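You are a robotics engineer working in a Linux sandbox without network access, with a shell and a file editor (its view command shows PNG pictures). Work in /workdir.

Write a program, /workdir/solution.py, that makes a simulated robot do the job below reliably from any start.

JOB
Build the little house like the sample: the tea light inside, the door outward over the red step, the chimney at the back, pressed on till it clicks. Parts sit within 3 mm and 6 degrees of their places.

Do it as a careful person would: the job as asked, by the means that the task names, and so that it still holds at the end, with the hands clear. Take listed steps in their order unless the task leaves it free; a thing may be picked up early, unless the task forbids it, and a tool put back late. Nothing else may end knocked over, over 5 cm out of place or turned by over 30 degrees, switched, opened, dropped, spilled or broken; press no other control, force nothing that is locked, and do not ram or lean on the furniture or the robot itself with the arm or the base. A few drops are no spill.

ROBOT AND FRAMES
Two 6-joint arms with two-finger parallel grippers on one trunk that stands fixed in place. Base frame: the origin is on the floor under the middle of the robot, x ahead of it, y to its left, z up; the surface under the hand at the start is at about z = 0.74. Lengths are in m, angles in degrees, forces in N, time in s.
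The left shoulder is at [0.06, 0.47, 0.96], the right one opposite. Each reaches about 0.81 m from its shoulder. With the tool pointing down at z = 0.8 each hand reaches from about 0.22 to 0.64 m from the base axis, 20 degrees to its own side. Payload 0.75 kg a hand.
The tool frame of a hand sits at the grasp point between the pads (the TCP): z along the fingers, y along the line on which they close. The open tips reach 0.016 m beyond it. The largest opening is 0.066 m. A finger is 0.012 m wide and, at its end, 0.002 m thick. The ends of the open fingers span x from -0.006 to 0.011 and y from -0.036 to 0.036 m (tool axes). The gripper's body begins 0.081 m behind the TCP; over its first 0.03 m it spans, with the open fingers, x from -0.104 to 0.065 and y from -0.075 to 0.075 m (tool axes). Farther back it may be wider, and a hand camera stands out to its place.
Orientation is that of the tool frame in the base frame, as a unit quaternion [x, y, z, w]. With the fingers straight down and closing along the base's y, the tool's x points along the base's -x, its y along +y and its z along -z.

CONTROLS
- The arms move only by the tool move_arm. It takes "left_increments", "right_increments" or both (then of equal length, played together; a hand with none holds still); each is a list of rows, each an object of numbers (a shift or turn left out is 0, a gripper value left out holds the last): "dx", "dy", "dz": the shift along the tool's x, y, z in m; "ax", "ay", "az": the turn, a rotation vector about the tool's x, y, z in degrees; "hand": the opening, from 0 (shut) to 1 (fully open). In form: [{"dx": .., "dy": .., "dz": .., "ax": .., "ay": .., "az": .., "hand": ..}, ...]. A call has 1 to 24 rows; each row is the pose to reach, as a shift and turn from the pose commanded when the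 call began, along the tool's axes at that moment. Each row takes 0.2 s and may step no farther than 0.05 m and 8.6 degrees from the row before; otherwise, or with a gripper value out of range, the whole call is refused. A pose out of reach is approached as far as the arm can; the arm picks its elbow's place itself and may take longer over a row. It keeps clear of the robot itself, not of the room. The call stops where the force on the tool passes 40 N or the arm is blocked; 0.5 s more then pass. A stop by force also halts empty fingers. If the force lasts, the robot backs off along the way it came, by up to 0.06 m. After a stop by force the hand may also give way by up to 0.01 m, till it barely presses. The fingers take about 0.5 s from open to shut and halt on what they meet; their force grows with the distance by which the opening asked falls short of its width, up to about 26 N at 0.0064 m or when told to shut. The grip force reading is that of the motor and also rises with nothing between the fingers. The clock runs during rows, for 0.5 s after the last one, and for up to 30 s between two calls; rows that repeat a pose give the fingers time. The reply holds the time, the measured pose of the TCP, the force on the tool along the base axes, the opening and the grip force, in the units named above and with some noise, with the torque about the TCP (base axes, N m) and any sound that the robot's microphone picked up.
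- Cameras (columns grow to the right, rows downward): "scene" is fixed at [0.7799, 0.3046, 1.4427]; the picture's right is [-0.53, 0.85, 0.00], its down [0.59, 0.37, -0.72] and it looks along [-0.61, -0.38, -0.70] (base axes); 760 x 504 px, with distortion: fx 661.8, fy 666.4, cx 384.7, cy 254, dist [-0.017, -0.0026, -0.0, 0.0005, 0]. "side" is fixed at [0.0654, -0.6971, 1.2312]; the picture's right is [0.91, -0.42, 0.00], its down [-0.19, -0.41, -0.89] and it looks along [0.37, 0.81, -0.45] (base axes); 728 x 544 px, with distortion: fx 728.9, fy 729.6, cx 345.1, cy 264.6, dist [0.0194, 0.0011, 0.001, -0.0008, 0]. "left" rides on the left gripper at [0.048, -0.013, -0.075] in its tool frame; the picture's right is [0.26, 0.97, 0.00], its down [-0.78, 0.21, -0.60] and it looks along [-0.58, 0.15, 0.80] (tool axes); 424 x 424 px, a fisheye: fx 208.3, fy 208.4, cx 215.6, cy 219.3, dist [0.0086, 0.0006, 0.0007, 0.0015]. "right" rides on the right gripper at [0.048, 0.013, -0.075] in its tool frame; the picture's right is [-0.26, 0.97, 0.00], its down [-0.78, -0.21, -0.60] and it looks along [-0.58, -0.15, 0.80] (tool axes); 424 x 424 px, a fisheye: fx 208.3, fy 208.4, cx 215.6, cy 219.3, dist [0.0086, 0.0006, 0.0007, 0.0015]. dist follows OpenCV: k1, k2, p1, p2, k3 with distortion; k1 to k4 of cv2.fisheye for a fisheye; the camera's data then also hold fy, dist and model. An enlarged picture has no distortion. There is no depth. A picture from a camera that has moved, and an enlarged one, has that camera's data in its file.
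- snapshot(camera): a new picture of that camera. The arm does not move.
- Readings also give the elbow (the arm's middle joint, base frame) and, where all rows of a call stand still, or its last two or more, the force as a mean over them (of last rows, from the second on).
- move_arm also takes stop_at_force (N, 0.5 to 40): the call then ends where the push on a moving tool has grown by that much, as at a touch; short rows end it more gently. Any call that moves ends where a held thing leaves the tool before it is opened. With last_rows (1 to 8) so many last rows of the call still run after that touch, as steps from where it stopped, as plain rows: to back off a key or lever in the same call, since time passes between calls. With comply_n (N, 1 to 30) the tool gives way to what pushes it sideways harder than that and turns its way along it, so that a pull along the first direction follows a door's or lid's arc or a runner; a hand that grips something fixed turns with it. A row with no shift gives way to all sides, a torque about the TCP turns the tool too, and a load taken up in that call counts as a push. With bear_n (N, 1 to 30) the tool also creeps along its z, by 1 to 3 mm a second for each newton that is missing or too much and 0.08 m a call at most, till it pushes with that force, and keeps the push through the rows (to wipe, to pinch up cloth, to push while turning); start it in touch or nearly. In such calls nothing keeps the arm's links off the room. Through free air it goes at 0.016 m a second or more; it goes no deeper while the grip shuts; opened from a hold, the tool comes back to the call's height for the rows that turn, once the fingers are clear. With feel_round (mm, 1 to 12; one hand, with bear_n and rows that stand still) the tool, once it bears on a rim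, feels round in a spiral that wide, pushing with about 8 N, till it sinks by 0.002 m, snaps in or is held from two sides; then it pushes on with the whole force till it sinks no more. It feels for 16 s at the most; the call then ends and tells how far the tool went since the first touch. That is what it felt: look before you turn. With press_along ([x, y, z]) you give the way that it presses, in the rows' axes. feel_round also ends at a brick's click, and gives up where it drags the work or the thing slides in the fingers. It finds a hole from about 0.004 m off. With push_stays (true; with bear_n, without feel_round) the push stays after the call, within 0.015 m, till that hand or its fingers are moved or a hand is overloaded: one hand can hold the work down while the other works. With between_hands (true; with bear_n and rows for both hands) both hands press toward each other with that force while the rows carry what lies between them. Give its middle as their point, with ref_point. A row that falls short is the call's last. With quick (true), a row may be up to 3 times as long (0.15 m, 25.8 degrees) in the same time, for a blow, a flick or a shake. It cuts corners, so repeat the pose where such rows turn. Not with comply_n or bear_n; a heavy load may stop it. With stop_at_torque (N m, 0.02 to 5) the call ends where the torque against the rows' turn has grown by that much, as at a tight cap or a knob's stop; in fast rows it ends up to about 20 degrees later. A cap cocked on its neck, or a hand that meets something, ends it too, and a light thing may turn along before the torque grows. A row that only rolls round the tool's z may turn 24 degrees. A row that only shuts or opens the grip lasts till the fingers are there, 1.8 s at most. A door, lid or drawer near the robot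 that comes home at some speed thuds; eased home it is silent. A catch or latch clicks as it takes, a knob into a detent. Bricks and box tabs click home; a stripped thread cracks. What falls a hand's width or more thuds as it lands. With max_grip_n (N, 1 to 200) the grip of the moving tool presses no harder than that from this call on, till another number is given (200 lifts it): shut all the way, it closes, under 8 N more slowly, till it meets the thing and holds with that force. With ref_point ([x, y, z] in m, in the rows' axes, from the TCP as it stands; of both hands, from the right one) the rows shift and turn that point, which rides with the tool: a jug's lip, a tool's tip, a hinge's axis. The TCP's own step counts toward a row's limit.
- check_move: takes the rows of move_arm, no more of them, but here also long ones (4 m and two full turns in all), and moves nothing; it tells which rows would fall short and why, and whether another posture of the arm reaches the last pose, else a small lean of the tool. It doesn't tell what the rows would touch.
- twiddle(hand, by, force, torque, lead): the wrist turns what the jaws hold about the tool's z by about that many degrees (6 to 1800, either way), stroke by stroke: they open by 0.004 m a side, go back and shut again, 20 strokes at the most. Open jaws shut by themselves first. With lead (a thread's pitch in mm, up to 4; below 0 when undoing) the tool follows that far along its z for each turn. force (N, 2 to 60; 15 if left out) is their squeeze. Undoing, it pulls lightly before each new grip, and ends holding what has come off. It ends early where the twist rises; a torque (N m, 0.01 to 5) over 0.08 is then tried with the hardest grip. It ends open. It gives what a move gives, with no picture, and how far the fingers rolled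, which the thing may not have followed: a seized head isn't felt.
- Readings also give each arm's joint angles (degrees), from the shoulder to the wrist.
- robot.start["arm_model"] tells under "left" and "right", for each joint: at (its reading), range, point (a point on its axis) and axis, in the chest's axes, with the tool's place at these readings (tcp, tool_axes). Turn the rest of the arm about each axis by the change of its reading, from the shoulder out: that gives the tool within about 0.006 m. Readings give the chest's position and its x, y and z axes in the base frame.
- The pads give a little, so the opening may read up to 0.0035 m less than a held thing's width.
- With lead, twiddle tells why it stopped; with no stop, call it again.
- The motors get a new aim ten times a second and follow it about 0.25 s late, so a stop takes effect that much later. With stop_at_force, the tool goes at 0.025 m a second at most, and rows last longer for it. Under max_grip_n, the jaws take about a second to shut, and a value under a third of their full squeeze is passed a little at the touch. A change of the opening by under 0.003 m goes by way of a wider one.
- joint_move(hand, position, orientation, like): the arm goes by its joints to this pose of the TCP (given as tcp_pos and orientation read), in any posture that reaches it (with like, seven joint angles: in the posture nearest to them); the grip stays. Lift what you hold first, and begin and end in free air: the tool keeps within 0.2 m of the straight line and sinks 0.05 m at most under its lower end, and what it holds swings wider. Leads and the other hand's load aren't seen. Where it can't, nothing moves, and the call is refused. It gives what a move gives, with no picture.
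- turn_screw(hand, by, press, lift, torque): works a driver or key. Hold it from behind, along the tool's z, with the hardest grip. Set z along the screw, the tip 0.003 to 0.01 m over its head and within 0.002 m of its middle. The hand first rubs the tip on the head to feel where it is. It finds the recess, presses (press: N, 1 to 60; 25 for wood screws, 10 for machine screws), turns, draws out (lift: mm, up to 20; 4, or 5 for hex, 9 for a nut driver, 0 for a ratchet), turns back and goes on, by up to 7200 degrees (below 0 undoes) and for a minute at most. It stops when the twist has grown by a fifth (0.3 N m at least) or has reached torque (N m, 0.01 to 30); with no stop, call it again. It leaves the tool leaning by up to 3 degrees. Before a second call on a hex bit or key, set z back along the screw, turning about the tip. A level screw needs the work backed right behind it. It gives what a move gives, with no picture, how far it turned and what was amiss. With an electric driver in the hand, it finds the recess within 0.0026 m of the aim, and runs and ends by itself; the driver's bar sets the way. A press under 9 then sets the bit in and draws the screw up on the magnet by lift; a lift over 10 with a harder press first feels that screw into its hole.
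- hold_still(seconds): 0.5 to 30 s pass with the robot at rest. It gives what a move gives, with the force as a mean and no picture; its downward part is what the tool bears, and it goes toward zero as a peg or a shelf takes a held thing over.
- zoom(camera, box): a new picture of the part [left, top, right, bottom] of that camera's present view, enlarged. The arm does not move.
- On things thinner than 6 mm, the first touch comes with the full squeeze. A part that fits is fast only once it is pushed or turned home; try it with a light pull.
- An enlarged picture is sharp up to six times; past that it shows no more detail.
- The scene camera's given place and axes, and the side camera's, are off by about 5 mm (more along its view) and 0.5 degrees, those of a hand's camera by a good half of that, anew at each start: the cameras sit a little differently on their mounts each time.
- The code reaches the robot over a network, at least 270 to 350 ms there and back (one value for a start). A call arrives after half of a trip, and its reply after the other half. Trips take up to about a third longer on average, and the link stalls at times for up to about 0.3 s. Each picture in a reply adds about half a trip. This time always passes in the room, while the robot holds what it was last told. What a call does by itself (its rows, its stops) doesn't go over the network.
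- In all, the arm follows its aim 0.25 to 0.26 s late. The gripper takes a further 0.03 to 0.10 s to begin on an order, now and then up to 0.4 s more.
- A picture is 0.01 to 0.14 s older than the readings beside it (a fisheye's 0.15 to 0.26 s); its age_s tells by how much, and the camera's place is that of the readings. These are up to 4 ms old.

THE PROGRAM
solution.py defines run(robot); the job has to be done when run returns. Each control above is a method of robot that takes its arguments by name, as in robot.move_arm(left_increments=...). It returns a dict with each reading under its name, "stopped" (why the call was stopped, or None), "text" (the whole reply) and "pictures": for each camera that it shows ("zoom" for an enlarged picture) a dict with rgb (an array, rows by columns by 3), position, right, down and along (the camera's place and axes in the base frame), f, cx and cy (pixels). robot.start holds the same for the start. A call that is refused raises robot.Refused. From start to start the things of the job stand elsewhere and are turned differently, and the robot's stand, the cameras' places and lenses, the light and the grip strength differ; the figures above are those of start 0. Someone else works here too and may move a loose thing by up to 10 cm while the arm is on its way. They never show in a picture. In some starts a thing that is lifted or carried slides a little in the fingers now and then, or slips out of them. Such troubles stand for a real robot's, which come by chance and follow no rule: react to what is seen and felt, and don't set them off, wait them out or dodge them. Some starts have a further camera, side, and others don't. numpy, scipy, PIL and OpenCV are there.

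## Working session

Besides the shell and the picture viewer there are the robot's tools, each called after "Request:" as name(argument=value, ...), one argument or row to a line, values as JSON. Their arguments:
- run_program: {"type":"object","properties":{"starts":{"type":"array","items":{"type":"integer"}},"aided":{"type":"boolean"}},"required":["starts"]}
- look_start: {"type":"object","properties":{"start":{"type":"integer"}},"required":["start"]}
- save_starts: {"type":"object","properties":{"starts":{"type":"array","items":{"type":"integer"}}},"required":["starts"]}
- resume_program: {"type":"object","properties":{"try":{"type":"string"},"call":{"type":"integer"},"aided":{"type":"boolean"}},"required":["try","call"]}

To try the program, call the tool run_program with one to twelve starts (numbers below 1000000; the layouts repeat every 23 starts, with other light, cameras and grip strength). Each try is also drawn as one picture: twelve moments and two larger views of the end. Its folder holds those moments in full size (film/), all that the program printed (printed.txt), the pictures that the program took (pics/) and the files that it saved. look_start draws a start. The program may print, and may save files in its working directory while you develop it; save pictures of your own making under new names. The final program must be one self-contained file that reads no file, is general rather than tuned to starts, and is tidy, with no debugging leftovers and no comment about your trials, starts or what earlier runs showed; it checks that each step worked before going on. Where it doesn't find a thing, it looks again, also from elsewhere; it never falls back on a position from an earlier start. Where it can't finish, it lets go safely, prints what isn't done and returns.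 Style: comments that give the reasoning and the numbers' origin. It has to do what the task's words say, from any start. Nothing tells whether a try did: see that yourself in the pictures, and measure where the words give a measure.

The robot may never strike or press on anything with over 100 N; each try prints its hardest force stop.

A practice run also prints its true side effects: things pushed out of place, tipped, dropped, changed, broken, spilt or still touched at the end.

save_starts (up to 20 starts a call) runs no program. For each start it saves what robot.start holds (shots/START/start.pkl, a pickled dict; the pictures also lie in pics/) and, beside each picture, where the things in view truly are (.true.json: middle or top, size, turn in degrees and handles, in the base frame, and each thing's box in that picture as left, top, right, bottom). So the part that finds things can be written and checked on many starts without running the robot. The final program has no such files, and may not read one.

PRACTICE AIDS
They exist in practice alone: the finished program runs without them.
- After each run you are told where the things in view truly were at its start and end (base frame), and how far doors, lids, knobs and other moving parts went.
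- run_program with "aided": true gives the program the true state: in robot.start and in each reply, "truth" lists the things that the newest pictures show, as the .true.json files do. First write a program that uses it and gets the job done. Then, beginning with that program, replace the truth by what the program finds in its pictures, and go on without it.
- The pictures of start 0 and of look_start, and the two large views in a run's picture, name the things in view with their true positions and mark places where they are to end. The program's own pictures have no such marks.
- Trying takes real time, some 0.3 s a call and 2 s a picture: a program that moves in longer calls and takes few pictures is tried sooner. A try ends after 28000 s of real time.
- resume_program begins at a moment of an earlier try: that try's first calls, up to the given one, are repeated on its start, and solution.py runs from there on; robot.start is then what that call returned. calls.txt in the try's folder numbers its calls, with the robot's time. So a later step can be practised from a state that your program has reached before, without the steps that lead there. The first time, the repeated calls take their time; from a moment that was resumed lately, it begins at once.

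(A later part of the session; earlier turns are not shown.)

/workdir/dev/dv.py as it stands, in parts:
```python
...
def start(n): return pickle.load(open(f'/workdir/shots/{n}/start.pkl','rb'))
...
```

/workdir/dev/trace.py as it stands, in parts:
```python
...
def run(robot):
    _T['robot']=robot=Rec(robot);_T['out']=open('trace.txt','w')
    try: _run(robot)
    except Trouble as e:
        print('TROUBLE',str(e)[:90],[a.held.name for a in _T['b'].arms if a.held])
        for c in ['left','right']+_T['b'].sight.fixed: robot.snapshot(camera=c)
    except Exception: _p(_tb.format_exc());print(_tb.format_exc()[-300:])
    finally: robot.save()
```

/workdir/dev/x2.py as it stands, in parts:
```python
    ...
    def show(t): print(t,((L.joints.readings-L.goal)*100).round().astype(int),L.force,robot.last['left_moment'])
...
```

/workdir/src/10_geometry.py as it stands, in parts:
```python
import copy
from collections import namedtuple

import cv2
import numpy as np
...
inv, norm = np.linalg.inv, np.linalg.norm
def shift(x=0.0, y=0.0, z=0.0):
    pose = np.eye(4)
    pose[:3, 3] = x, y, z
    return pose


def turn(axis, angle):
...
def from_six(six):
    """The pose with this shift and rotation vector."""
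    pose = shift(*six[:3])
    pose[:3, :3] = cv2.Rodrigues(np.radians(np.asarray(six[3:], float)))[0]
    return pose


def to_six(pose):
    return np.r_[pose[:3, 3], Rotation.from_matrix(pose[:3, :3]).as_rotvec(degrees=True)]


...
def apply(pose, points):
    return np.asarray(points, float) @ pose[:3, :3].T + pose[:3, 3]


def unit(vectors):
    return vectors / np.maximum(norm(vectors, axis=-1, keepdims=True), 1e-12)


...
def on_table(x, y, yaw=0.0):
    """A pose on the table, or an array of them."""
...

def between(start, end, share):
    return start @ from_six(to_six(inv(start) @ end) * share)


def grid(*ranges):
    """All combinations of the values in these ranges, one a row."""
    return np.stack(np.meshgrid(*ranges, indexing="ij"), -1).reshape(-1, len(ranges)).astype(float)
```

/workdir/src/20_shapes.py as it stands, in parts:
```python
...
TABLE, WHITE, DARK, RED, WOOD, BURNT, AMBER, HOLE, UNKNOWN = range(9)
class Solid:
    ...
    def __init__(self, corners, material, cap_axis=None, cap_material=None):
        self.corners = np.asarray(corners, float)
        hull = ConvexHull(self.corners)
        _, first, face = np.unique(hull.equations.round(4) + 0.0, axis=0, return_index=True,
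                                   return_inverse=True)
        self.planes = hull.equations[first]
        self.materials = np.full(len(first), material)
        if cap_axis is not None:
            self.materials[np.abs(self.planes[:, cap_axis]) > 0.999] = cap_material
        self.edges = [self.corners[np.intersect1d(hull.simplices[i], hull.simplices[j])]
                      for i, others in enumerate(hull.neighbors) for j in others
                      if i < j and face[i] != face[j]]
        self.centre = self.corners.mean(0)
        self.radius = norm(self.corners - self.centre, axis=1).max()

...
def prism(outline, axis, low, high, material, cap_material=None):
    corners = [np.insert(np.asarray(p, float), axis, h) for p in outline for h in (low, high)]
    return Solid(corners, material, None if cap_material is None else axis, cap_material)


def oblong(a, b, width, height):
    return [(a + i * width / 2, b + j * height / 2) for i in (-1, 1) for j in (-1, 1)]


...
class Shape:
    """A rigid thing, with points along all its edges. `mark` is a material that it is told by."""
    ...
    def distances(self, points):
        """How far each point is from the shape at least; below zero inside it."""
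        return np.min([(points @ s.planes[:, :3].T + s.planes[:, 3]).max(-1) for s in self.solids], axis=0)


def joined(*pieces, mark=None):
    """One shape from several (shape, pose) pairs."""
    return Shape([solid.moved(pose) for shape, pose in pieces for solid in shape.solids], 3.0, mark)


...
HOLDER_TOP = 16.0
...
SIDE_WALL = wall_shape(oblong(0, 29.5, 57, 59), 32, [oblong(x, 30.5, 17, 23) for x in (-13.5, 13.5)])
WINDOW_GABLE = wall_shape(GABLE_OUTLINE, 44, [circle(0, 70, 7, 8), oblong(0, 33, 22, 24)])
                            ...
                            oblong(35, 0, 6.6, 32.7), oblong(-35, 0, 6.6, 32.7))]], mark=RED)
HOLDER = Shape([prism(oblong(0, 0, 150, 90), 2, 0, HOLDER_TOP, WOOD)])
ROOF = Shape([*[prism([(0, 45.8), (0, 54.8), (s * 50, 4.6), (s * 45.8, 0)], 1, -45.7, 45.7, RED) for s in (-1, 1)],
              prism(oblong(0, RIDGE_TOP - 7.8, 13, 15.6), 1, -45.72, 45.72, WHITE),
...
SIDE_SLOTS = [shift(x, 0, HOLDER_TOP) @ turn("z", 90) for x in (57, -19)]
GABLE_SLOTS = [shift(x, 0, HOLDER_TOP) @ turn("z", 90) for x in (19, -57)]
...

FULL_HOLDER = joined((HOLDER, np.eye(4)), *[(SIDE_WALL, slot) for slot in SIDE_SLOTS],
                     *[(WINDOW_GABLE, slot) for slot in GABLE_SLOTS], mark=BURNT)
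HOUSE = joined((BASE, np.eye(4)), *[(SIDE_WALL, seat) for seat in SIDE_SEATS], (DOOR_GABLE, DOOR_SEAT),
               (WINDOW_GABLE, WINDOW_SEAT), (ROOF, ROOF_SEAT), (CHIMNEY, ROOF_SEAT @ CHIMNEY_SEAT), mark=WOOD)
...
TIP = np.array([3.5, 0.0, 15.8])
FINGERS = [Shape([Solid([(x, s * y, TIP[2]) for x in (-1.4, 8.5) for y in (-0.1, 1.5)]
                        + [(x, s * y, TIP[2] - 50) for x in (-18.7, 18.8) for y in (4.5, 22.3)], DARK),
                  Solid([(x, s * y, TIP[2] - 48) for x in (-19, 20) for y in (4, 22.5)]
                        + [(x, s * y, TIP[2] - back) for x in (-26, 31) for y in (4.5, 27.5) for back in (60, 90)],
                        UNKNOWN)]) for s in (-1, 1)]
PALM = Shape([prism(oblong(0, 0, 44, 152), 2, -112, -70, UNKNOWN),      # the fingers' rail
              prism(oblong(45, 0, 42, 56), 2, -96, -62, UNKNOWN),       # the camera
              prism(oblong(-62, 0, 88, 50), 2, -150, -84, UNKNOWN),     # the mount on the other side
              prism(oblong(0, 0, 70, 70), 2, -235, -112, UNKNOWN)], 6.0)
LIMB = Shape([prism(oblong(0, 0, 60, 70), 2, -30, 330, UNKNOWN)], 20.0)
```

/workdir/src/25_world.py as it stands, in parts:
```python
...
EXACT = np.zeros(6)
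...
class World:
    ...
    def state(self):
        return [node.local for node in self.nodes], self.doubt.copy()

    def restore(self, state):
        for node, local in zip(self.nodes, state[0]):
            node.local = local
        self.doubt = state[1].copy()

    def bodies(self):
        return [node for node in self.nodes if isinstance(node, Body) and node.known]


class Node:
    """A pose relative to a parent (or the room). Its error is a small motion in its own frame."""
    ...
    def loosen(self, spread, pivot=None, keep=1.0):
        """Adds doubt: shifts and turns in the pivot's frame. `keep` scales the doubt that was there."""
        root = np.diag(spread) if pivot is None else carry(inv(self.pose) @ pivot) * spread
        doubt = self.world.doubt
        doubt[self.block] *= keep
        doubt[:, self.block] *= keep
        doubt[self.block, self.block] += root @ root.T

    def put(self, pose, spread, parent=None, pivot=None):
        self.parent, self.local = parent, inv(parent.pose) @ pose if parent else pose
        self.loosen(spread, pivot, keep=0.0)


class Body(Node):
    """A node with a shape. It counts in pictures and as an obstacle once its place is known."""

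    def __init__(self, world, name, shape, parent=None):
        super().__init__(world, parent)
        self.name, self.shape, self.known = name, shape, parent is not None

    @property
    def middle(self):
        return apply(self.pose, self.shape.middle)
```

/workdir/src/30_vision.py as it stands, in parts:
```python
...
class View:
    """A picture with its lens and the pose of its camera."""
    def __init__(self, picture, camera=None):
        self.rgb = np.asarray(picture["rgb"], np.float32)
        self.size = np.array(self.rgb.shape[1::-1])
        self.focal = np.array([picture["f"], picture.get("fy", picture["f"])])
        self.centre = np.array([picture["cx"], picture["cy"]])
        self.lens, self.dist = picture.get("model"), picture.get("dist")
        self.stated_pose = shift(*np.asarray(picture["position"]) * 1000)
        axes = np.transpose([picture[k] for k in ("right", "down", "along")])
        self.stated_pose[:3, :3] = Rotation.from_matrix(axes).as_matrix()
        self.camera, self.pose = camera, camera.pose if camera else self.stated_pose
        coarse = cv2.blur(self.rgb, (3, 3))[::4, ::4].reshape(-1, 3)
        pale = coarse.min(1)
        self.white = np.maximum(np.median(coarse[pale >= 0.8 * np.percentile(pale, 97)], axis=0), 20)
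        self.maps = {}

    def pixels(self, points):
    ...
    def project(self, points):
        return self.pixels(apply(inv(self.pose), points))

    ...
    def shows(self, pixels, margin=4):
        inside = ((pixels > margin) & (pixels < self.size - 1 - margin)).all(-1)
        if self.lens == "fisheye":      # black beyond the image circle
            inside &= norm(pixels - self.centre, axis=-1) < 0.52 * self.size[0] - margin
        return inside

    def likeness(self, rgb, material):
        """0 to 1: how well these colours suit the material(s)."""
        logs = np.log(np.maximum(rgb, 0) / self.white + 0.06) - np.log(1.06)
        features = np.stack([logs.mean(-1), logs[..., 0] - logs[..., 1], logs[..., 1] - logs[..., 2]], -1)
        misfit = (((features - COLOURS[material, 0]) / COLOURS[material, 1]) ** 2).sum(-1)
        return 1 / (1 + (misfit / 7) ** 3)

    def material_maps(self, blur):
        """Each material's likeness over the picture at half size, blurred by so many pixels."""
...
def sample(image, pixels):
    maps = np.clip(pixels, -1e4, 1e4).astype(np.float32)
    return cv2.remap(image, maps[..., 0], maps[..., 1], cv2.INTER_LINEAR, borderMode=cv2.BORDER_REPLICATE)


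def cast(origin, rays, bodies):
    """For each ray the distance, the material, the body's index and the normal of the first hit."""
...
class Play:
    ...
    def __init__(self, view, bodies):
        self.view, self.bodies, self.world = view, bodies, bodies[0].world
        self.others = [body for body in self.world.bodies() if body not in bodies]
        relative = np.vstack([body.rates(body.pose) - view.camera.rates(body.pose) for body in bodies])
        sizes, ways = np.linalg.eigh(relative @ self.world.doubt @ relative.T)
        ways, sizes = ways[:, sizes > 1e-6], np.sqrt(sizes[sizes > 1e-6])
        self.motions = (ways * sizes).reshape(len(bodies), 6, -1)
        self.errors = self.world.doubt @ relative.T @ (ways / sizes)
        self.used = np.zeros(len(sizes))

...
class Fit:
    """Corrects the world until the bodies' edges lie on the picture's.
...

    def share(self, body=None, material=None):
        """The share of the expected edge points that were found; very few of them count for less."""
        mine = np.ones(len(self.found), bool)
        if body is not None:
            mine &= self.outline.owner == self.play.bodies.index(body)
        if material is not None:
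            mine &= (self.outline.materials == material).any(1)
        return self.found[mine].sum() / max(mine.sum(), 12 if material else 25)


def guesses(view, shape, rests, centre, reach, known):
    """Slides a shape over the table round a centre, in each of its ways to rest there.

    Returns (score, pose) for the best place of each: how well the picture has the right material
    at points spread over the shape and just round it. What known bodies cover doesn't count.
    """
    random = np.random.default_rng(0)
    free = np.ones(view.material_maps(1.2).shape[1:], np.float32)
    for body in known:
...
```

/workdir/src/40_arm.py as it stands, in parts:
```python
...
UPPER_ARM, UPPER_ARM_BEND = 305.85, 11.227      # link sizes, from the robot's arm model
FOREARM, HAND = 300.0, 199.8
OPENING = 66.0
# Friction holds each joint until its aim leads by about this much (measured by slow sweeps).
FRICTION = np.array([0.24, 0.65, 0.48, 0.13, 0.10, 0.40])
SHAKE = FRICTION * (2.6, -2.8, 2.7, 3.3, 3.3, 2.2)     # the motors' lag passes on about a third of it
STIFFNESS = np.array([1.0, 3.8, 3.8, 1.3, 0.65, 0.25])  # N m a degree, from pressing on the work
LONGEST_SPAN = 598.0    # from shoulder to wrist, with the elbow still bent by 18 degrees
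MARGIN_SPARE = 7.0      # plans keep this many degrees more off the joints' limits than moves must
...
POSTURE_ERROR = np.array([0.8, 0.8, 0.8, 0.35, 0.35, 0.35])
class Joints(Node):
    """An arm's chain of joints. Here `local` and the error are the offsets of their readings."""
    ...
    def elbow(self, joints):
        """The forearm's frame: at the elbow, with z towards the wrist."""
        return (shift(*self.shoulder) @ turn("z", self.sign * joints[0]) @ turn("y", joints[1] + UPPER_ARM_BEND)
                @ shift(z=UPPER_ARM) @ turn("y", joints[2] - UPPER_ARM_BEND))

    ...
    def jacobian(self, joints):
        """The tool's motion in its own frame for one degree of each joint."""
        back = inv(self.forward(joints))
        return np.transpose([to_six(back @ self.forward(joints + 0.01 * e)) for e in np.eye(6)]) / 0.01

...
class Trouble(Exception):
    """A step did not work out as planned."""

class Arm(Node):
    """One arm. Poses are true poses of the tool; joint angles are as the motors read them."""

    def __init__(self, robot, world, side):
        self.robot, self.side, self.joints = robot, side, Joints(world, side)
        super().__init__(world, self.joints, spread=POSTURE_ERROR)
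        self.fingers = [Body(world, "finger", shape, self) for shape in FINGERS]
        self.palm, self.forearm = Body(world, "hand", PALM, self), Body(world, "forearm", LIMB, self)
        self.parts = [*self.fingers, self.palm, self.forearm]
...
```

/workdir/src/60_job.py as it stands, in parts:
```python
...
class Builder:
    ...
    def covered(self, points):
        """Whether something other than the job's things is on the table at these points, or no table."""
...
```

```bash
cd /workdir && python3 - <<'EOF'
import re
def sub(f,a,b,n=1):
    s=open(f).read();assert s.count(a)>=1,(f,a);open(f,'w').write(s.replace(a,b) if n==0 else s.replace(a,b,n))
f='src/10_geometry.py'
sub(f,'''from collections import namedtuple
''','''from collections import namedtuple
from functools import lru_cache
''')
sub(f,'''def grid(*ranges):''','''def about(point, rotation):
    """A rotation, or an array of them, about this point."""
    return shift(*point) @ rotation @ shift(*np.negative(point))


def grid(*ranges):''')
f='src/20_shapes.py'
sub(f,'''        self.planes = hull.equations[first]
''','''        self.planes, self.triangles, self.faces = hull.equations[first], hull.simplices, face.ravel()
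''')
sub(f,'''

def joined(''','''
    def surface(self, count, random):
        """Points spread evenly over the outside: (points, normals, materials)."""
        corners = np.concatenate([s.corners[s.triangles] for s in self.solids])
        areas = norm(np.cross(corners[:, 1] - corners[:, 0], corners[:, 2] - corners[:, 0]), axis=1)
        chosen = random.choice(len(areas), 4 * count, p=areas / areas.sum())
        points = np.einsum("nk,nki->ni", random.dirichlet((1, 1, 1), len(chosen)), corners[chosen])
        normals = np.concatenate([s.planes[s.faces, :3] for s in self.solids])[chosen]
        materials = np.concatenate([s.materials[s.faces] for s in self.solids])[chosen]
        keep = np.flatnonzero((self.distances(points + 0.01 * normals) > 0) & (materials < UNKNOWN))[:count]
        return points[keep], normals[keep], materials[keep]


def joined(''')
sub(f,'''HOLDER = Shape([prism(oblong(0, 0, 150, 90), 2, 0, HOLDER_TOP, WOOD)])
''','''HOLDER = Shape([prism(oblong(0, 0, 150, 90), 2, 0, HOLDER_TOP, WOOD),
                *[prism(oblong(x, 0, 6.6, width), 2, HOLDER_TOP, HOLDER_TOP + 0.02, HOLE)
                  for x, width in ((57, 32.7), (19, 44.7), (-19, 32.7), (-57, 44.7))]])
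''')
sub(f,'''FULL_HOLDER = joined((HOLDER, np.eye(4)), *[(SIDE_WALL, slot) for slot in SIDE_SLOTS],
                     *[(WINDOW_GABLE, slot) for slot in GABLE_SLOTS], mark=BURNT)
''','')
f='src/25_world.py'
sub(f,'''        return [node.local for node in self.nodes], self.doubt.copy()''','''        return [(node.parent, node.local) for node in self.nodes], self.doubt.copy()''')
sub(f,'''        for node, local in zip(self.nodes, state[0]):
            node.local = local''','''        for node, link in zip(self.nodes, state[0]):
            node.parent, node.local = link''')
s=open(f).read();s=s[:s.index('class Body')]+'''class Body(Node):
    """A node with a shape. It counts in pictures and as an obstacle while its place is known."""

    def __init__(self, world, name, shape, parent=None):
        super().__init__(world, parent)
        self.name, self.shape, self.own_shape = name, shape, shape
        self.found = parent is not None
        self.upset = False      # it has fallen, and may lie in any position

    @property
    def known(self):
        return self.found and getattr(self.parent, "known", True)

    @property
    def middle(self):
        return apply(self.pose, self.shape.middle)

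    @property
    def corners(self):
        return apply(self.pose, self.shape.corners)

    def stack(self):
        """The body with all that stands on it."""
        return [self] + [body for node in self.world.nodes if node.parent is self for body in node.stack()]

    def family(self):
        """The whole stack that the body belongs to."""
        return self.parent.family() if isinstance(self.parent, Body) else self.stack()

    def lose(self):
        """Until it is found again, the body and what stands on it are sought as one shape."""
        self.put(self.pose, EXACT)
        self.found = False
        if self.stack()[1:]:
            pieces = [(body.own_shape, inv(self.pose) @ body.pose) for body in self.stack()]
            self.shape = joined(*pieces, mark=self.own_shape.mark or BURNT)

    def regain(self):
        self.found, self.shape = True, self.own_shape


'''
open(f,'w').write(s)
f='src/40_arm.py'
s=open(f).read();s=s[:s.index('class Arm(Node)')]+'''class Link:
    """The calls to the robot. Sounds are collected, whichever reply tells of them."""

    def __init__(self, robot):
        self.robot, self.start, self.heard = robot, robot.start, ""

    def call(self, control, **arguments):
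        try:
            reply = getattr(self.robot, control)(**arguments)
        except self.robot.Refused as refusal:
            raise Trouble(f"{control} was refused: {refusal}") from refusal
        self.heard += str(reply.get("heard") or "")
        return reply


class Arm(Node):
    """One arm. Poses are true poses of the tool; joint angles are as the motors read them."""

    def __init__(self, link, world, side):
        self.link, self.side, self.joints = link, side, Joints(world, side)
        super().__init__(world, self.joints, spread=POSTURE_ERROR)
        self.fingers = [Body(world, "finger", shape, self) for shape in FINGERS]
        self.palm, self.forearm = Body(world, "hand", PALM, self), Body(world, "forearm", LIMB, self)
        self.held, self.grasp = None, None
        self.read(link.start)
        self.start_afresh()
        mount = inv(self.pose) @ View(link.start["pictures"][side]).stated_pose
        self.eye = Node(world, self, mount, (2.2, 2.2, 4.0, 0.3, 0.3, 0.3))

    def start_afresh(self):
        """Rows count from the commanded pose, which no reply tells: `aim` is the estimate of it."""
        self.goal = self.joints.readings
        self.aim, self.aim_is_rough = self.joints.forward(self.goal - self.sag(self.goal)), True
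        self.lead = np.zeros(6)     # how far the joints' aims run ahead of their goals

    def forward(self, joints):
        return self.joints.forward(joints + self.joints.local) @ self.local

    def inverse(self, pose):
        return self.joints.inverse(pose @ inv(self.local)) - self.joints.local

    @property
    def goal_pose(self):
        return self.forward(self.goal)

    def margin(self, pose):
        """Degrees left to the nearest joint limit, straight elbow or straight wrist."""
        joints = self.inverse(pose)
        low, high = (-60, -60, 36, -165, 15, -168), (110, 75, 150, 165, 120, 168)
        return np.minimum(joints - low, high - joints).min(-1)

    @staticmethod
    def sag(joints):
        """How far gravity bends shoulder and elbow beyond their aims (fitted to readings)."""
        upper, fore = np.sin(np.radians([joints[1] + UPPER_ARM_BEND, joints[1] + joints[2]]))
        return np.array([0, 0.71 * upper + 0.33 * fore, 0.77 * fore, 0, 0, 0])

    def read(self, reply):
        """Takes the joint angles, sharpened by the TCP's position, which is read more finely."""
        joints = np.delete(reply[self.side + "_joint angles"], 2)
        pose = self.joints.forward(joints)
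        rates = self.joints.jacobian(joints)[:3]
        missing = apply(inv(pose), np.array(reply[self.side + "_tcp_pos"]) * 1000)
        joints = joints + rates.T @ np.linalg.solve(rates @ rates.T + 6 * np.eye(3), missing)
        keep = np.exp(-norm(joints - self.joints.readings) / 60)
        self.local = from_six(keep * to_six(self.local))
        self.loosen(POSTURE_ERROR * np.sqrt(1 - keep ** 2), keep=keep)
        self.joints.readings = joints
        self.width = reply[self.side + "_grip_width"] * 1000
        for finger, side in zip(self.fingers, (-1, 1)):
            finger.local = shift(y=side * self.width / 2)
        self.forearm.local = inv(pose) @ self.joints.elbow(joints)

    def send(self, aims, width=None, **options):
        """Plays joint aims, each in one row if the limits on a row's step allow."""
        poses = [self.aim]
        for joints in aims:
            poses += stages(poses[-1], self.joints.forward(joints - self.sag(joints)), 46, 8.2)
        for first in range(1, len(poses), 24):
            batch = poses[first:first + 24]
            steps = [to_six(inv(self.aim) @ pose) / (1e3, 1e3, 1e3, 1, 1, 1) for pose in batch]
            rows = [dict(zip(("dx", "dy", "dz", "ax", "ay", "az"), step.tolist())) for step in steps]
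            if width is not None:
                rows[0]["hand"] = float(np.clip(width / OPENING, 0, 1))
            reply = self.link.call("move_arm", **{self.side + "_increments": rows}, **options)
            self.read(reply)
            self.aim = batch[-1]
            if reply["stopped"]:
                self.start_afresh()
            if self.held and self.width < min(self.grasp.width - PADS_GIVE, 0.7 * self.grasp.width):
                lost, self.held = self.held, None
                lost.lose()
                lost.upset = True
                raise Trouble(f"the {lost.name} slipped out of the fingers")
            if reply["stopped"]:
                raise Trouble(f"the {self.side} arm {reply['stopped']}")

    def follow(self, goals):
        """Goes through joint goals, each joint's aim leading by its friction in the way it turns."""
        aims = []
        for goal in goals:
            self.lead = np.clip(self.lead + 6 * (goal - self.goal), -FRICTION, FRICTION)
            self.goal = goal
            aims.append(goal + self.lead)
        self.send(aims)

    def within_reach(self, pose):
        """The pose, drawn towards the shoulder if the elbow would have to be too straight."""
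        out = apply(pose, (0, 0, -HAND)) - self.joints.shoulder
        return shift(*-unit(out) * max(norm(out) - LONGEST_SPAN, 0)) @ pose

    def line(self, start, end, step):
        """Joint goals along a straight line, at most `step` mm and 6 degrees apart."""
        return [self.inverse(self.within_reach(pose)) for pose in stages(start, end, step, 6)]

    def swing(self, start, end, step):
        """Joint goals from one set of angles to another, at most `step` mm and 7 degrees apart."""
        poses = [self.forward(q) for q in np.linspace(start, end, 9)]
        sixes = np.array([to_six(inv(a) @ b) for a, b in zip(poses, poses[1:])])
        count = int(8 * max(norm(sixes[:, :3], axis=1).max() / step, norm(sixes[:, 3:], axis=1).max() / 7)) + 1
        return list(np.linspace(start, end, count + 1)[1:])

    def move(self, pose, step=15.0):
        goals = self.line(self.goal_pose, pose, step)
        self.follow(goals + goals[-1:])

    def glide(self, pose, step=1.5, push=0.0):
        """A slow move with shaking aims. The shake hardly moves the joints, but it frees them from
        friction, and as it fades they come to rest close to their goals.

        At the end the fingertips push straight down with `push` N. Just aiming lower would also
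        shove the work sideways, as the joints are not equally soft."""
        if self.margin(pose) < min(-MARGIN_SPARE, self.margin(self.goal_pose) - 1):
            raise Trouble(f"the {self.side} arm does not reach there")
        goals = self.line(self.goal_pose, pose, step)
        self.goal = goals[-1]
        levers = np.degrees(pose[2, :3] @ self.joints.jacobian(self.goal)[:3]) / 1000
        self.lead = -push * levers / STIFFNESS
        if push:
            goals += list(np.linspace(self.goal, self.goal + self.lead, 6)[1:])
        sizes = [1.0] * len(goals) + [*np.linspace(1, 0.35, 11), 0.0]
        goals += goals[-1:] * 12
        self.send([goal + SHAKE * (-1) ** i * size for i, (goal, size) in enumerate(zip(goals, sizes))])

    def settle(self, pose, gain):
        """Glides to a pose in free air. Where the hand comes to rest tells how far off `aim` is."""
        self.glide(pose, 4.0)
        miss = inv(self.joints.forward(self.goal)) @ self.joints.forward(self.joints.readings)
        self.aim = self.aim @ from_six(gain * to_six(miss))

    def find_aim(self):
        if self.aim_is_rough:
            for gain in (1.0, 0.5):
                self.settle(self.goal_pose, gain)
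            self.aim_is_rough = False

    def steer(self, pose, tolerance, point=TIP, tries=4):
        """Comes to rest in free air with a point of the tool's frame on its goal."""
        if norm((pose - self.goal_pose)[:3, 3]) > 8:
            self.move(pose, 8.0)
        for gain in (0.5, 0.35, 0.3, 0.25)[:tries]:
            self.settle(pose, gain)
            if norm((apply(self.pose, point) - apply(pose, point)) * (1, 1, 0.4)) < tolerance:
                return

    def grip(self, width, force=FULL_GRIP):
        self.send([self.goal + self.lead] * (2 if width else 5), width, max_grip_n=force)

    def relax(self):
        """Takes the aims back to where the joints are, so that nothing springs on letting go."""
        self.glide(self.pose, 5.0)


'''
s=s.replace('''OPENING = 66.0
''','''OPENING = 66.0
PADS_GIVE = 3.5         # the opening reads up to this much less than a held thing's width
FULL_GRIP = 200.0       # this number lifts the limit on the grip's force
''')
open(f,'w').write(s)
sub('src/10_geometry.py','''def between(start, end, share):
    return start @ from_six(to_six(inv(start) @ end) * share)
''','''def stages(start, end, step, angle):
    """Poses along the straight way to `end`, at most `step` mm and `angle` degrees apart."""
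    six = to_six(inv(start) @ end)
    count = int(max(norm(six[:3]) / step, norm(six[3:]) / angle)) + 1
    return [start @ from_six(six * (i + 1) / count) for i in range(count)]
''')
EOF
grep -h '!!' runs/015_*/trace.txt | sed 's/^ *[0-9]* *[0-9]* *//' | cut -c1-260 | sort | uniq -c | sort -rn | head -8
python3 - <<'EOF'
import pickle
l=pickle.load(open('/workdir/runs/015_start9/log.pkl','rb'))
print(l[0][2]['truth'] if isinstance(l[0][2]['truth'],dict) and 0 else str(l[0][2]['truth'])[:700])
EOF
```

```text
      4 !! move_arm {'heard': 'snap'}
      1 !! move_arm {'stopped': 'stopped in row 3 (right hand): the held thing left the tool; the commanded pose is now the measured one'}
      1 !! move_arm {'stopped': 'stopped in row 12 (right hand): the held thing left the tool; the commanded pose is now the measured one', 'heard': 'thud, thud'}
[{'name': 'house base', 'centre': [0.56, -0.076, 0.754], 'size': [0.13, 0.104, 0.029], 'yaw': -179.0, 'tilt': 0, 'foot_top_z': [0.74, 0.769]}, {'name': 'battery tea light', 'centre': [0.414, -0.071, 0.758], 'size': [0.037, 0.037, 0.036], 'yaw': -100.0, 'tilt': 0, 'foot_top_z': [0.74, 0.776]}, {'name': 'door gable', 'centre': [0.528, 0.122, 0.801], 'size': [0.076, 0.006, 0.106], 'yaw': -15.0, 'tilt': 0, 'foot_top_z': [0.748, 0.854]}, {'name': 'window gable', 'centre': [0.548, 0.196, 0.801], 'size': [0.076, 0.006, 0.106], 'yaw': -15.0, 'tilt': 0, 'foot_top_z': [0.748, 0.854]}, {'name': 'side wall', 'centre': [0.538, 0.159, 0.782], 'size': [0.057, 0.006, 0.067], 'yaw': -15.0, 'tilt': 0, 'foot_t
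```

```bash
cd /workdir && python3 - <<'EOF'
def sub(f,a,b,n=1):
    s=open(f).read();assert s.count(a)>=1,(f,a);open(f,'w').write(s.replace(a,b) if n==0 else s.replace(a,b,n))
sub('src/40_arm.py','''            if self.held and self.width < min(self.grasp.width - PADS_GIVE, 0.7 * self.grasp.width):
''','''            if self.held and (self.width < min(self.grasp.width - PADS_GIVE, 0.7 * self.grasp.width)
                              or "left the tool" in (reply["stopped"] or "")):
''')
f='src/30_vision.py'
s=open(f).read()
a=s.index('    def share(self, body=None');b=s.index('def guesses(')
s=s[:a]+'''    def points(self, body=None, material=None):
        """`found` for the points of one body, or for those beside one material."""
        mine = np.ones(len(self.found), bool)
        if body is not None:
            mine &= self.outline.owner == self.play.bodies.index(body)
        if material is not None:
            mine &= (self.outline.materials == material).any(1)
        return self.found[mine]


def share(found, fewest=25):
    """The share of the expected edge points that were found; very few of them count for less."""
    return found.sum() / max(len(found), fewest)


'''+s[b:]
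s=s.rstrip()+'''


class Surprise:
    """Where a view shows each material in place of what the table and the known bodies would show."""

    def __init__(self, view, known, size):
        self.view, likeness = view, view.material_maps(0.6)
        rows, columns = likeness.shape[1:]
        rays = view.rays(grid(range(rows), range(columns))[:, ::-1] * 2 + 0.5)
        self.depth, expected = (x.reshape(rows, columns) for x in cast(view.pose[:3, 3], rays, known)[:2])
        # Known edges may be a pixel or two off, so any material expected that near will do.
        explained = np.max([plain * binary_dilation(expected == material)
                            for material, plain in enumerate([*likeness, 1])], axis=0)
        maps = ((likeness - explained) * (expected < UNKNOWN)).astype(np.float32)
        # A patch far larger than the thing (`size`, in pixels) is something else, like the floor.
        wide = np.array([cv2.blur(np.maximum(m, 0), (int(size) + 1,) * 2) for m in maps])
        self.maps = maps - 2.5 * np.maximum(wide - 0.3, 0)

    def gain(self, poses, points, normals, materials):
        """How much of the surprise a surface explains at each of these poses."""
        relative = (inv(self.view.pose) @ poses).astype(np.float32)
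        rotations = relative[:, :3, :3].transpose(0, 2, 1)
        points = points.astype(np.float32) @ rotations + relative[:, None, :3, 3]
        distance, pixels = norm(points, axis=-1), self.view.pixels(points)
        facing = np.maximum(-(normals.astype(np.float32) @ rotations * points).sum(-1) / distance, 0)
        x, y = (np.clip(pixels[..., k] / 2 + 0.25, 0, self.depth.shape[1 - k] - 1).astype(int) for k in (0, 1))
        shown = self.view.shows(pixels) & (distance < self.depth[y, x] + 3)
        return (self.maps[materials, y, x] * facing * shown).mean(1)


def likely_poses(views, shape, centre, reach, known, count):
    """Poses in any position near a centre that best explain what is new in several views.

    Many poses climb by random steps, from the places where most views show the shape's materials.
    As the parts look much the same when turned over, the best one is also tried in all its turns.
    """
    random = np.random.default_rng(0)
    surprises = [Surprise(view, known, 1.3 * shape.radius * view.focal[0] / norm(view.pose[:3, 3] - centre))
                 for view in views]
    points, normals, materials = shape.surface(200, random)
    points, corners = points - shape.middle, shape.feelers[-100:] - shape.middle

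    def gains(poses):
        poses[:, 2, 3] = np.maximum(poses[:, 2, 3], TABLE_Z - (poses[:, 2, :3] @ corners.T).min(1))
        return np.mean([surprise.gain(poses, points, normals, materials) for surprise in surprises], axis=0)

    def climb(poses, steps, tries):
        for step in steps:
            brood = np.repeat(poses, tries, axis=0)
            moves = random.normal(size=(len(brood), 6)) * step * (random.random((len(brood), 6)) < 0.5)
            moves[::tries] = 0
            brood[:, :3, 3] += moves[:, :3] * shape.radius / 2
            brood[:, :3, :3] = Rotation.from_rotvec(moves[:, 3:]).as_matrix() @ brood[:, :3, :3]
            scores = gains(brood).reshape(-1, tries)
            poses = brood[np.arange(len(poses)) * tries + scores.argmax(1)]
        return poses[np.argsort(-scores.max(1))]

    spacing = max(shape.radius / 5, reach / 30)
    across = np.arange(-reach, reach + 1, spacing)
    spots = grid(centre[0] + across, centre[1] + across, np.arange(TABLE_Z + 4, TABLE_Z + 170, spacing))
    poses = np.tile(np.eye(4), (len(spots), 1, 1))
    poses[:, :3, 3] = spots
    kinds = np.unique(materials)
    promise = sum(surprise.gain(poses, np.zeros((len(kinds), 3)), unit(surprise.view.pose[:3, 3] - centre)[None], kinds)
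                  for surprise in surprises)
    promise = np.maximum(promise, 1e-3) ** 6
    poses = poses[random.choice(len(poses), 240, p=promise / promise.sum())]
    cube = Rotation.create_group("O").as_matrix()
    poses[:, :3, :3] = on_table(0, 0, random.uniform(0, 360, len(poses)))[:, :3, :3] @ random.choice(cube, len(poses))
    poses = climb(climb(poses, np.geomspace(0.5, 0.2, 8), 5)[:30], np.geomspace(0.3, 0.05, 16), 8)
    turned = np.repeat(poses[:1], len(cube), axis=0)
    turned[:, :3, :3] = poses[0, :3, :3] @ cube
    distinct = []
    for pose in climb(np.concatenate([poses[:12], turned]), np.geomspace(0.3, 0.03, 24), 8):
        pose = pose @ shift(*-shape.middle)
        if len(distinct) < count and not any(shape.looks_the_same(inv(other) @ pose) for other in distinct):
            distinct.append(pose)
    return distinct


'''
open(f,'w').write(s)
EOF
```

```text
(no output)
```

```bash
cd /workdir && python3 - <<'EOF'
def sub(f,a,b,n=1):
    s=open(f).read();assert s.count(a)>=1,(f,a);open(f,'w').write(s.replace(a,b) if n==0 else s.replace(a,b,n))
sub('src/20_shapes.py','''    def surface(self''','''    def looks_the_same(self, pose):
        """Whether this motion leaves the shape about as it was."""
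        centres = np.array([s.centre for s in self.solids])
        return norm(apply(pose, centres)[:, None] - centres, axis=-1).min(1).max() < self.radius / 12

    def surface(self''')
EOF
cat > src/45_sight.py <<'EOF'
# ----------------------------------------------------------------------------------------------
# Looking and searching.
# ----------------------------------------------------------------------------------------------

SEEN = 0.45     # wrong poses seldom get more than a third of their edge points borne out
SURE = 0.55     # a search picks the best of many poses, so it must ask for more
SHOT_ERROR = (0.25, 0.25, 0.5, 0.05, 0.05, 0.1)     # allows for lenses and shapes not being exact
GUESSED = np.array([6.0, 6.0, 0.0, 0.0, 0.0, 8.0])  # how far off `guesses` is
CLIMBED = np.array([2.0, 2.0, 2.0, 6.0, 6.0, 6.0])  # how far off `likely_poses` is
TILE = 110.0    # half the side of the squares in which the table is searched
TILES = grid((310, 530), (-440, -220, 0, 220))
CELL = 5.0
CELL_X, CELL_Y = np.arange(150, 720, CELL), np.arange(-500, 400, CELL)


class Sight:
    """All cameras, and the ways to use them."""

    def __init__(self, link, world, arms):
        self.link, self.world = link, world
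        views = {name: View(picture) for name, picture in link.start["pictures"].items()}
        self.lenses, self.mounts = views, {arm.side: arm.eye for arm in arms}
        self.fixed = [name for name in ("scene", "side") if name in views]
        for name in self.fixed:
            self.mounts[name] = Node(world, None, views[name].stated_pose, (4, 4, 8, 0.45, 0.45, 0.45))
        self.shot = Node(world)
        self.votes = np.zeros((2, len(CELL_X), len(CELL_Y)), int)   # for bare table, and against

    def picture(self, camera, points=None):
        """A new picture; enlarged on these points, if any (None if they are out of view)."""
        lens, mount = self.lenses[camera], self.mounts[camera]
        if points is None:
            view = View(self.link.call("snapshot", camera=camera)["pictures"][camera], self.shot)
        else:
            # The rim of a fisheye would take up most of the enlarged picture.
            rim = 0.1 * lens.size if lens.lens == "fisheye" else np.zeros(2)
            pixels = lens.pixels(apply(inv(mount.pose), points))
            low, high = np.maximum(pixels.min(0) - 14, rim), np.minimum(pixels.max(0) + 14, lens.size - rim)
            if (high - low).min() < 24:
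                return None
            box = [int(x) for x in (*low, *high)]
            view = View(self.link.call("zoom", camera=camera, box=box)["pictures"]["zoom"], self.shot)
        view.mount, view.pose = mount, mount.pose
        return view

    def keep(self, view):
        """Fixes a view's camera and the arms in it where they are, so that it can be used later."""
        view.mount = Node(self.world, None, view.mount.pose)
        view.others = [Placed(body.shape, body.pose) for body in self.world.bodies()]
        return view

    def open(self, view):
        self.shot.put(view.mount.pose, SHOT_ERROR, view.mount)
        view.pose = self.shot.pose
        return view

    def match(self, view, *groups):
        """Fits each group of bodies in turn, keeping the good fits.

        Tells for each body whether it is there; those that hardly show are left out."""
        verdicts = {}
        self.open(view)
        for bodies in groups:
            state, fit = self.world.state(), Fit(view, bodies)
            good = share(fit.found) > SEEN
            for body in bodies:
                there = good and share(fit.points(body)) > SEEN
                if there or len(fit.points(body)) > 20:
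                    verdicts[body] = there
            if not good:
                self.world.restore(state)
                view.pose = self.shot.pose
        return verdicts

    def look(self, cameras, *groups, focus=None):
        """Like `match`, in an enlarged picture of each camera. One that shows a body is enough."""
        if focus is None:
            focus = np.vstack([body.corners for bodies in groups for body in bodies])
        verdicts = {}
        for view in filter(None, (self.picture(camera, focus) for camera in cameras)):
            for body, there in self.match(view, *groups).items():
                verdicts[body] = verdicts.get(body) or there
        return verdicts

    def try_poses(self, views, body, poses, spread):
        """Leaves the body at the pose that fits best, and tells how well that is."""
        before, outcomes = self.world.state(), []
        for pose in poses:
            self.world.restore(before)
            body.put(pose, spread, pivot=pose @ shift(*body.shape.middle))
            fits = [Fit(self.open(view), [body]) for view in views]
            marks = share(np.concatenate([fit.points(material=body.shape.mark) for fit in fits]), 12)
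            score = share(np.concatenate([fit.found for fit in fits])) * min(marks / 0.35, 1)
            outcomes.append((score, self.world.state()))
        score, state = max(outcomes, key=lambda outcome: outcome[0])
        self.world.restore(state)
        return score

    def search(self, camera, bodies):
        """Looks with one camera for bodies that stand on the table; those found become known."""
        box = grid((-TILE - 50, TILE + 50), (-TILE - 50, TILE + 50), (0, 80))
        views = [(self.picture(camera, box + (*tile, TABLE_Z)), tile) for tile in TILES]
        for body in bodies:
            found = []
            for view, tile in views:
                if view:
                    found += guesses(self.open(view), body.shape, body.turns, tile, TILE, self.world.bodies())
            for _ in range(3):
                found = sorted((guess for guess in found if guess[0] > 0.3), key=lambda guess: -guess[0])
                if body.known or not found:
                    break
                near = [norm((pose - found[0][1])[:3, 3]) < body.shape.radius for _, pose in found]
                self.confirm(camera, body, [pose for (_, pose), here in zip(found, near) if here][:4])
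                found = [guess for guess, here in zip(found, near) if not here]

    def confirm(self, camera, body, poses):
        """Tries guessed poses, and the best one turned half round, in a close view."""
        before = self.world.state()
        view = self.picture(camera, apply(poses[0], body.shape.corners))
        if view:
            self.try_poses([view], body, poses, GUESSED)
            pose = body.pose
            self.world.restore(before)
            if self.try_poses([view], body, [pose, pose @ turn("z", 180)], GUESSED / 2) > SURE:
                body.regain()
            else:
                self.world.restore(before)

    def redness(self, view, door_pose):
        """For the points of a gable's door at this pose that a view shows, how red they are."""
        points, eye = apply(door_pose, grid((-6, -2, 2, 6), [-3.6], range(8, 40, 4))), view.pose[:3, 3]
        depth = cast(eye, unit(points - eye), self.world.bodies())[0]
        pixels = view.project(points)
        shown = view.shows(pixels) & (depth > norm(points - eye, axis=1)) & (unit(points - eye) @ door_pose[:3, 1] > 0.2)
        return view.likeness(sample(view.rgb, pixels[None])[0], RED)[shown]

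    def map_table(self, view):
        """Notes which cells of the table this view shows bare and which it shows covered."""
        cells, eye = grid(CELL_X, CELL_Y, [TABLE_Z]), view.pose[:3, 3]
        hidden = np.isfinite(cast(eye, unit(cells - eye), self.world.bodies())[0])
        pixels = view.project(cells).reshape(len(CELL_X), len(CELL_Y), 2)
        shown = view.shows(pixels) & ~binary_dilation(hidden.reshape(pixels.shape[:2]), iterations=2)
        colours = sample(view.rgb, pixels) / view.white
        bare = (colours.min(-1) > 0.55) & (colours.min(-1) > 0.78 * colours.max(-1))   # stains and shade pass
        self.votes += [shown & bare, shown & ~bare]


EOF
python3 - <<'EOF'
def sub(f,a,b,n=1):
    s=open(f).read();assert s.count(a)>=1,(f,a);open(f,'w').write(s.replace(a,b) if n==0 else s.replace(a,b,n))
f='/workdir/src/30_vision.py'
sub(f,'''        self.maps = {}
''','''        self.maps, self.mount, self.others = {}, None, None
''')
sub(f,'''        self.others = [body for body in self.world.bodies() if body not in bodies]''','''        self.others = view.others or [body for body in self.world.bodies() if body not in bodies]''')
sub(f,'def __init__(self, view, known, size):','def __init__(self, view, size):')
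sub(f,'cast(view.pose[:3, 3], rays, known)[:2])','cast(view.pose[:3, 3], rays, view.others)[:2])')
sub(f,'def likely_poses(views, shape, centre, reach, known, count):','def likely_poses(views, shape, centre, reach, count):')
sub(f,'''Surprise(view, known, 1.3 * shape.radius * view.focal[0] / norm(view.pose[:3, 3] - centre))
                 for view in views]''','''Surprise(view, 1.3 * shape.radius * view.focal[0] / norm(view.pose[:3, 3] - centre))
                 for view in views]''')
EOF
```

```text
(no output)
```

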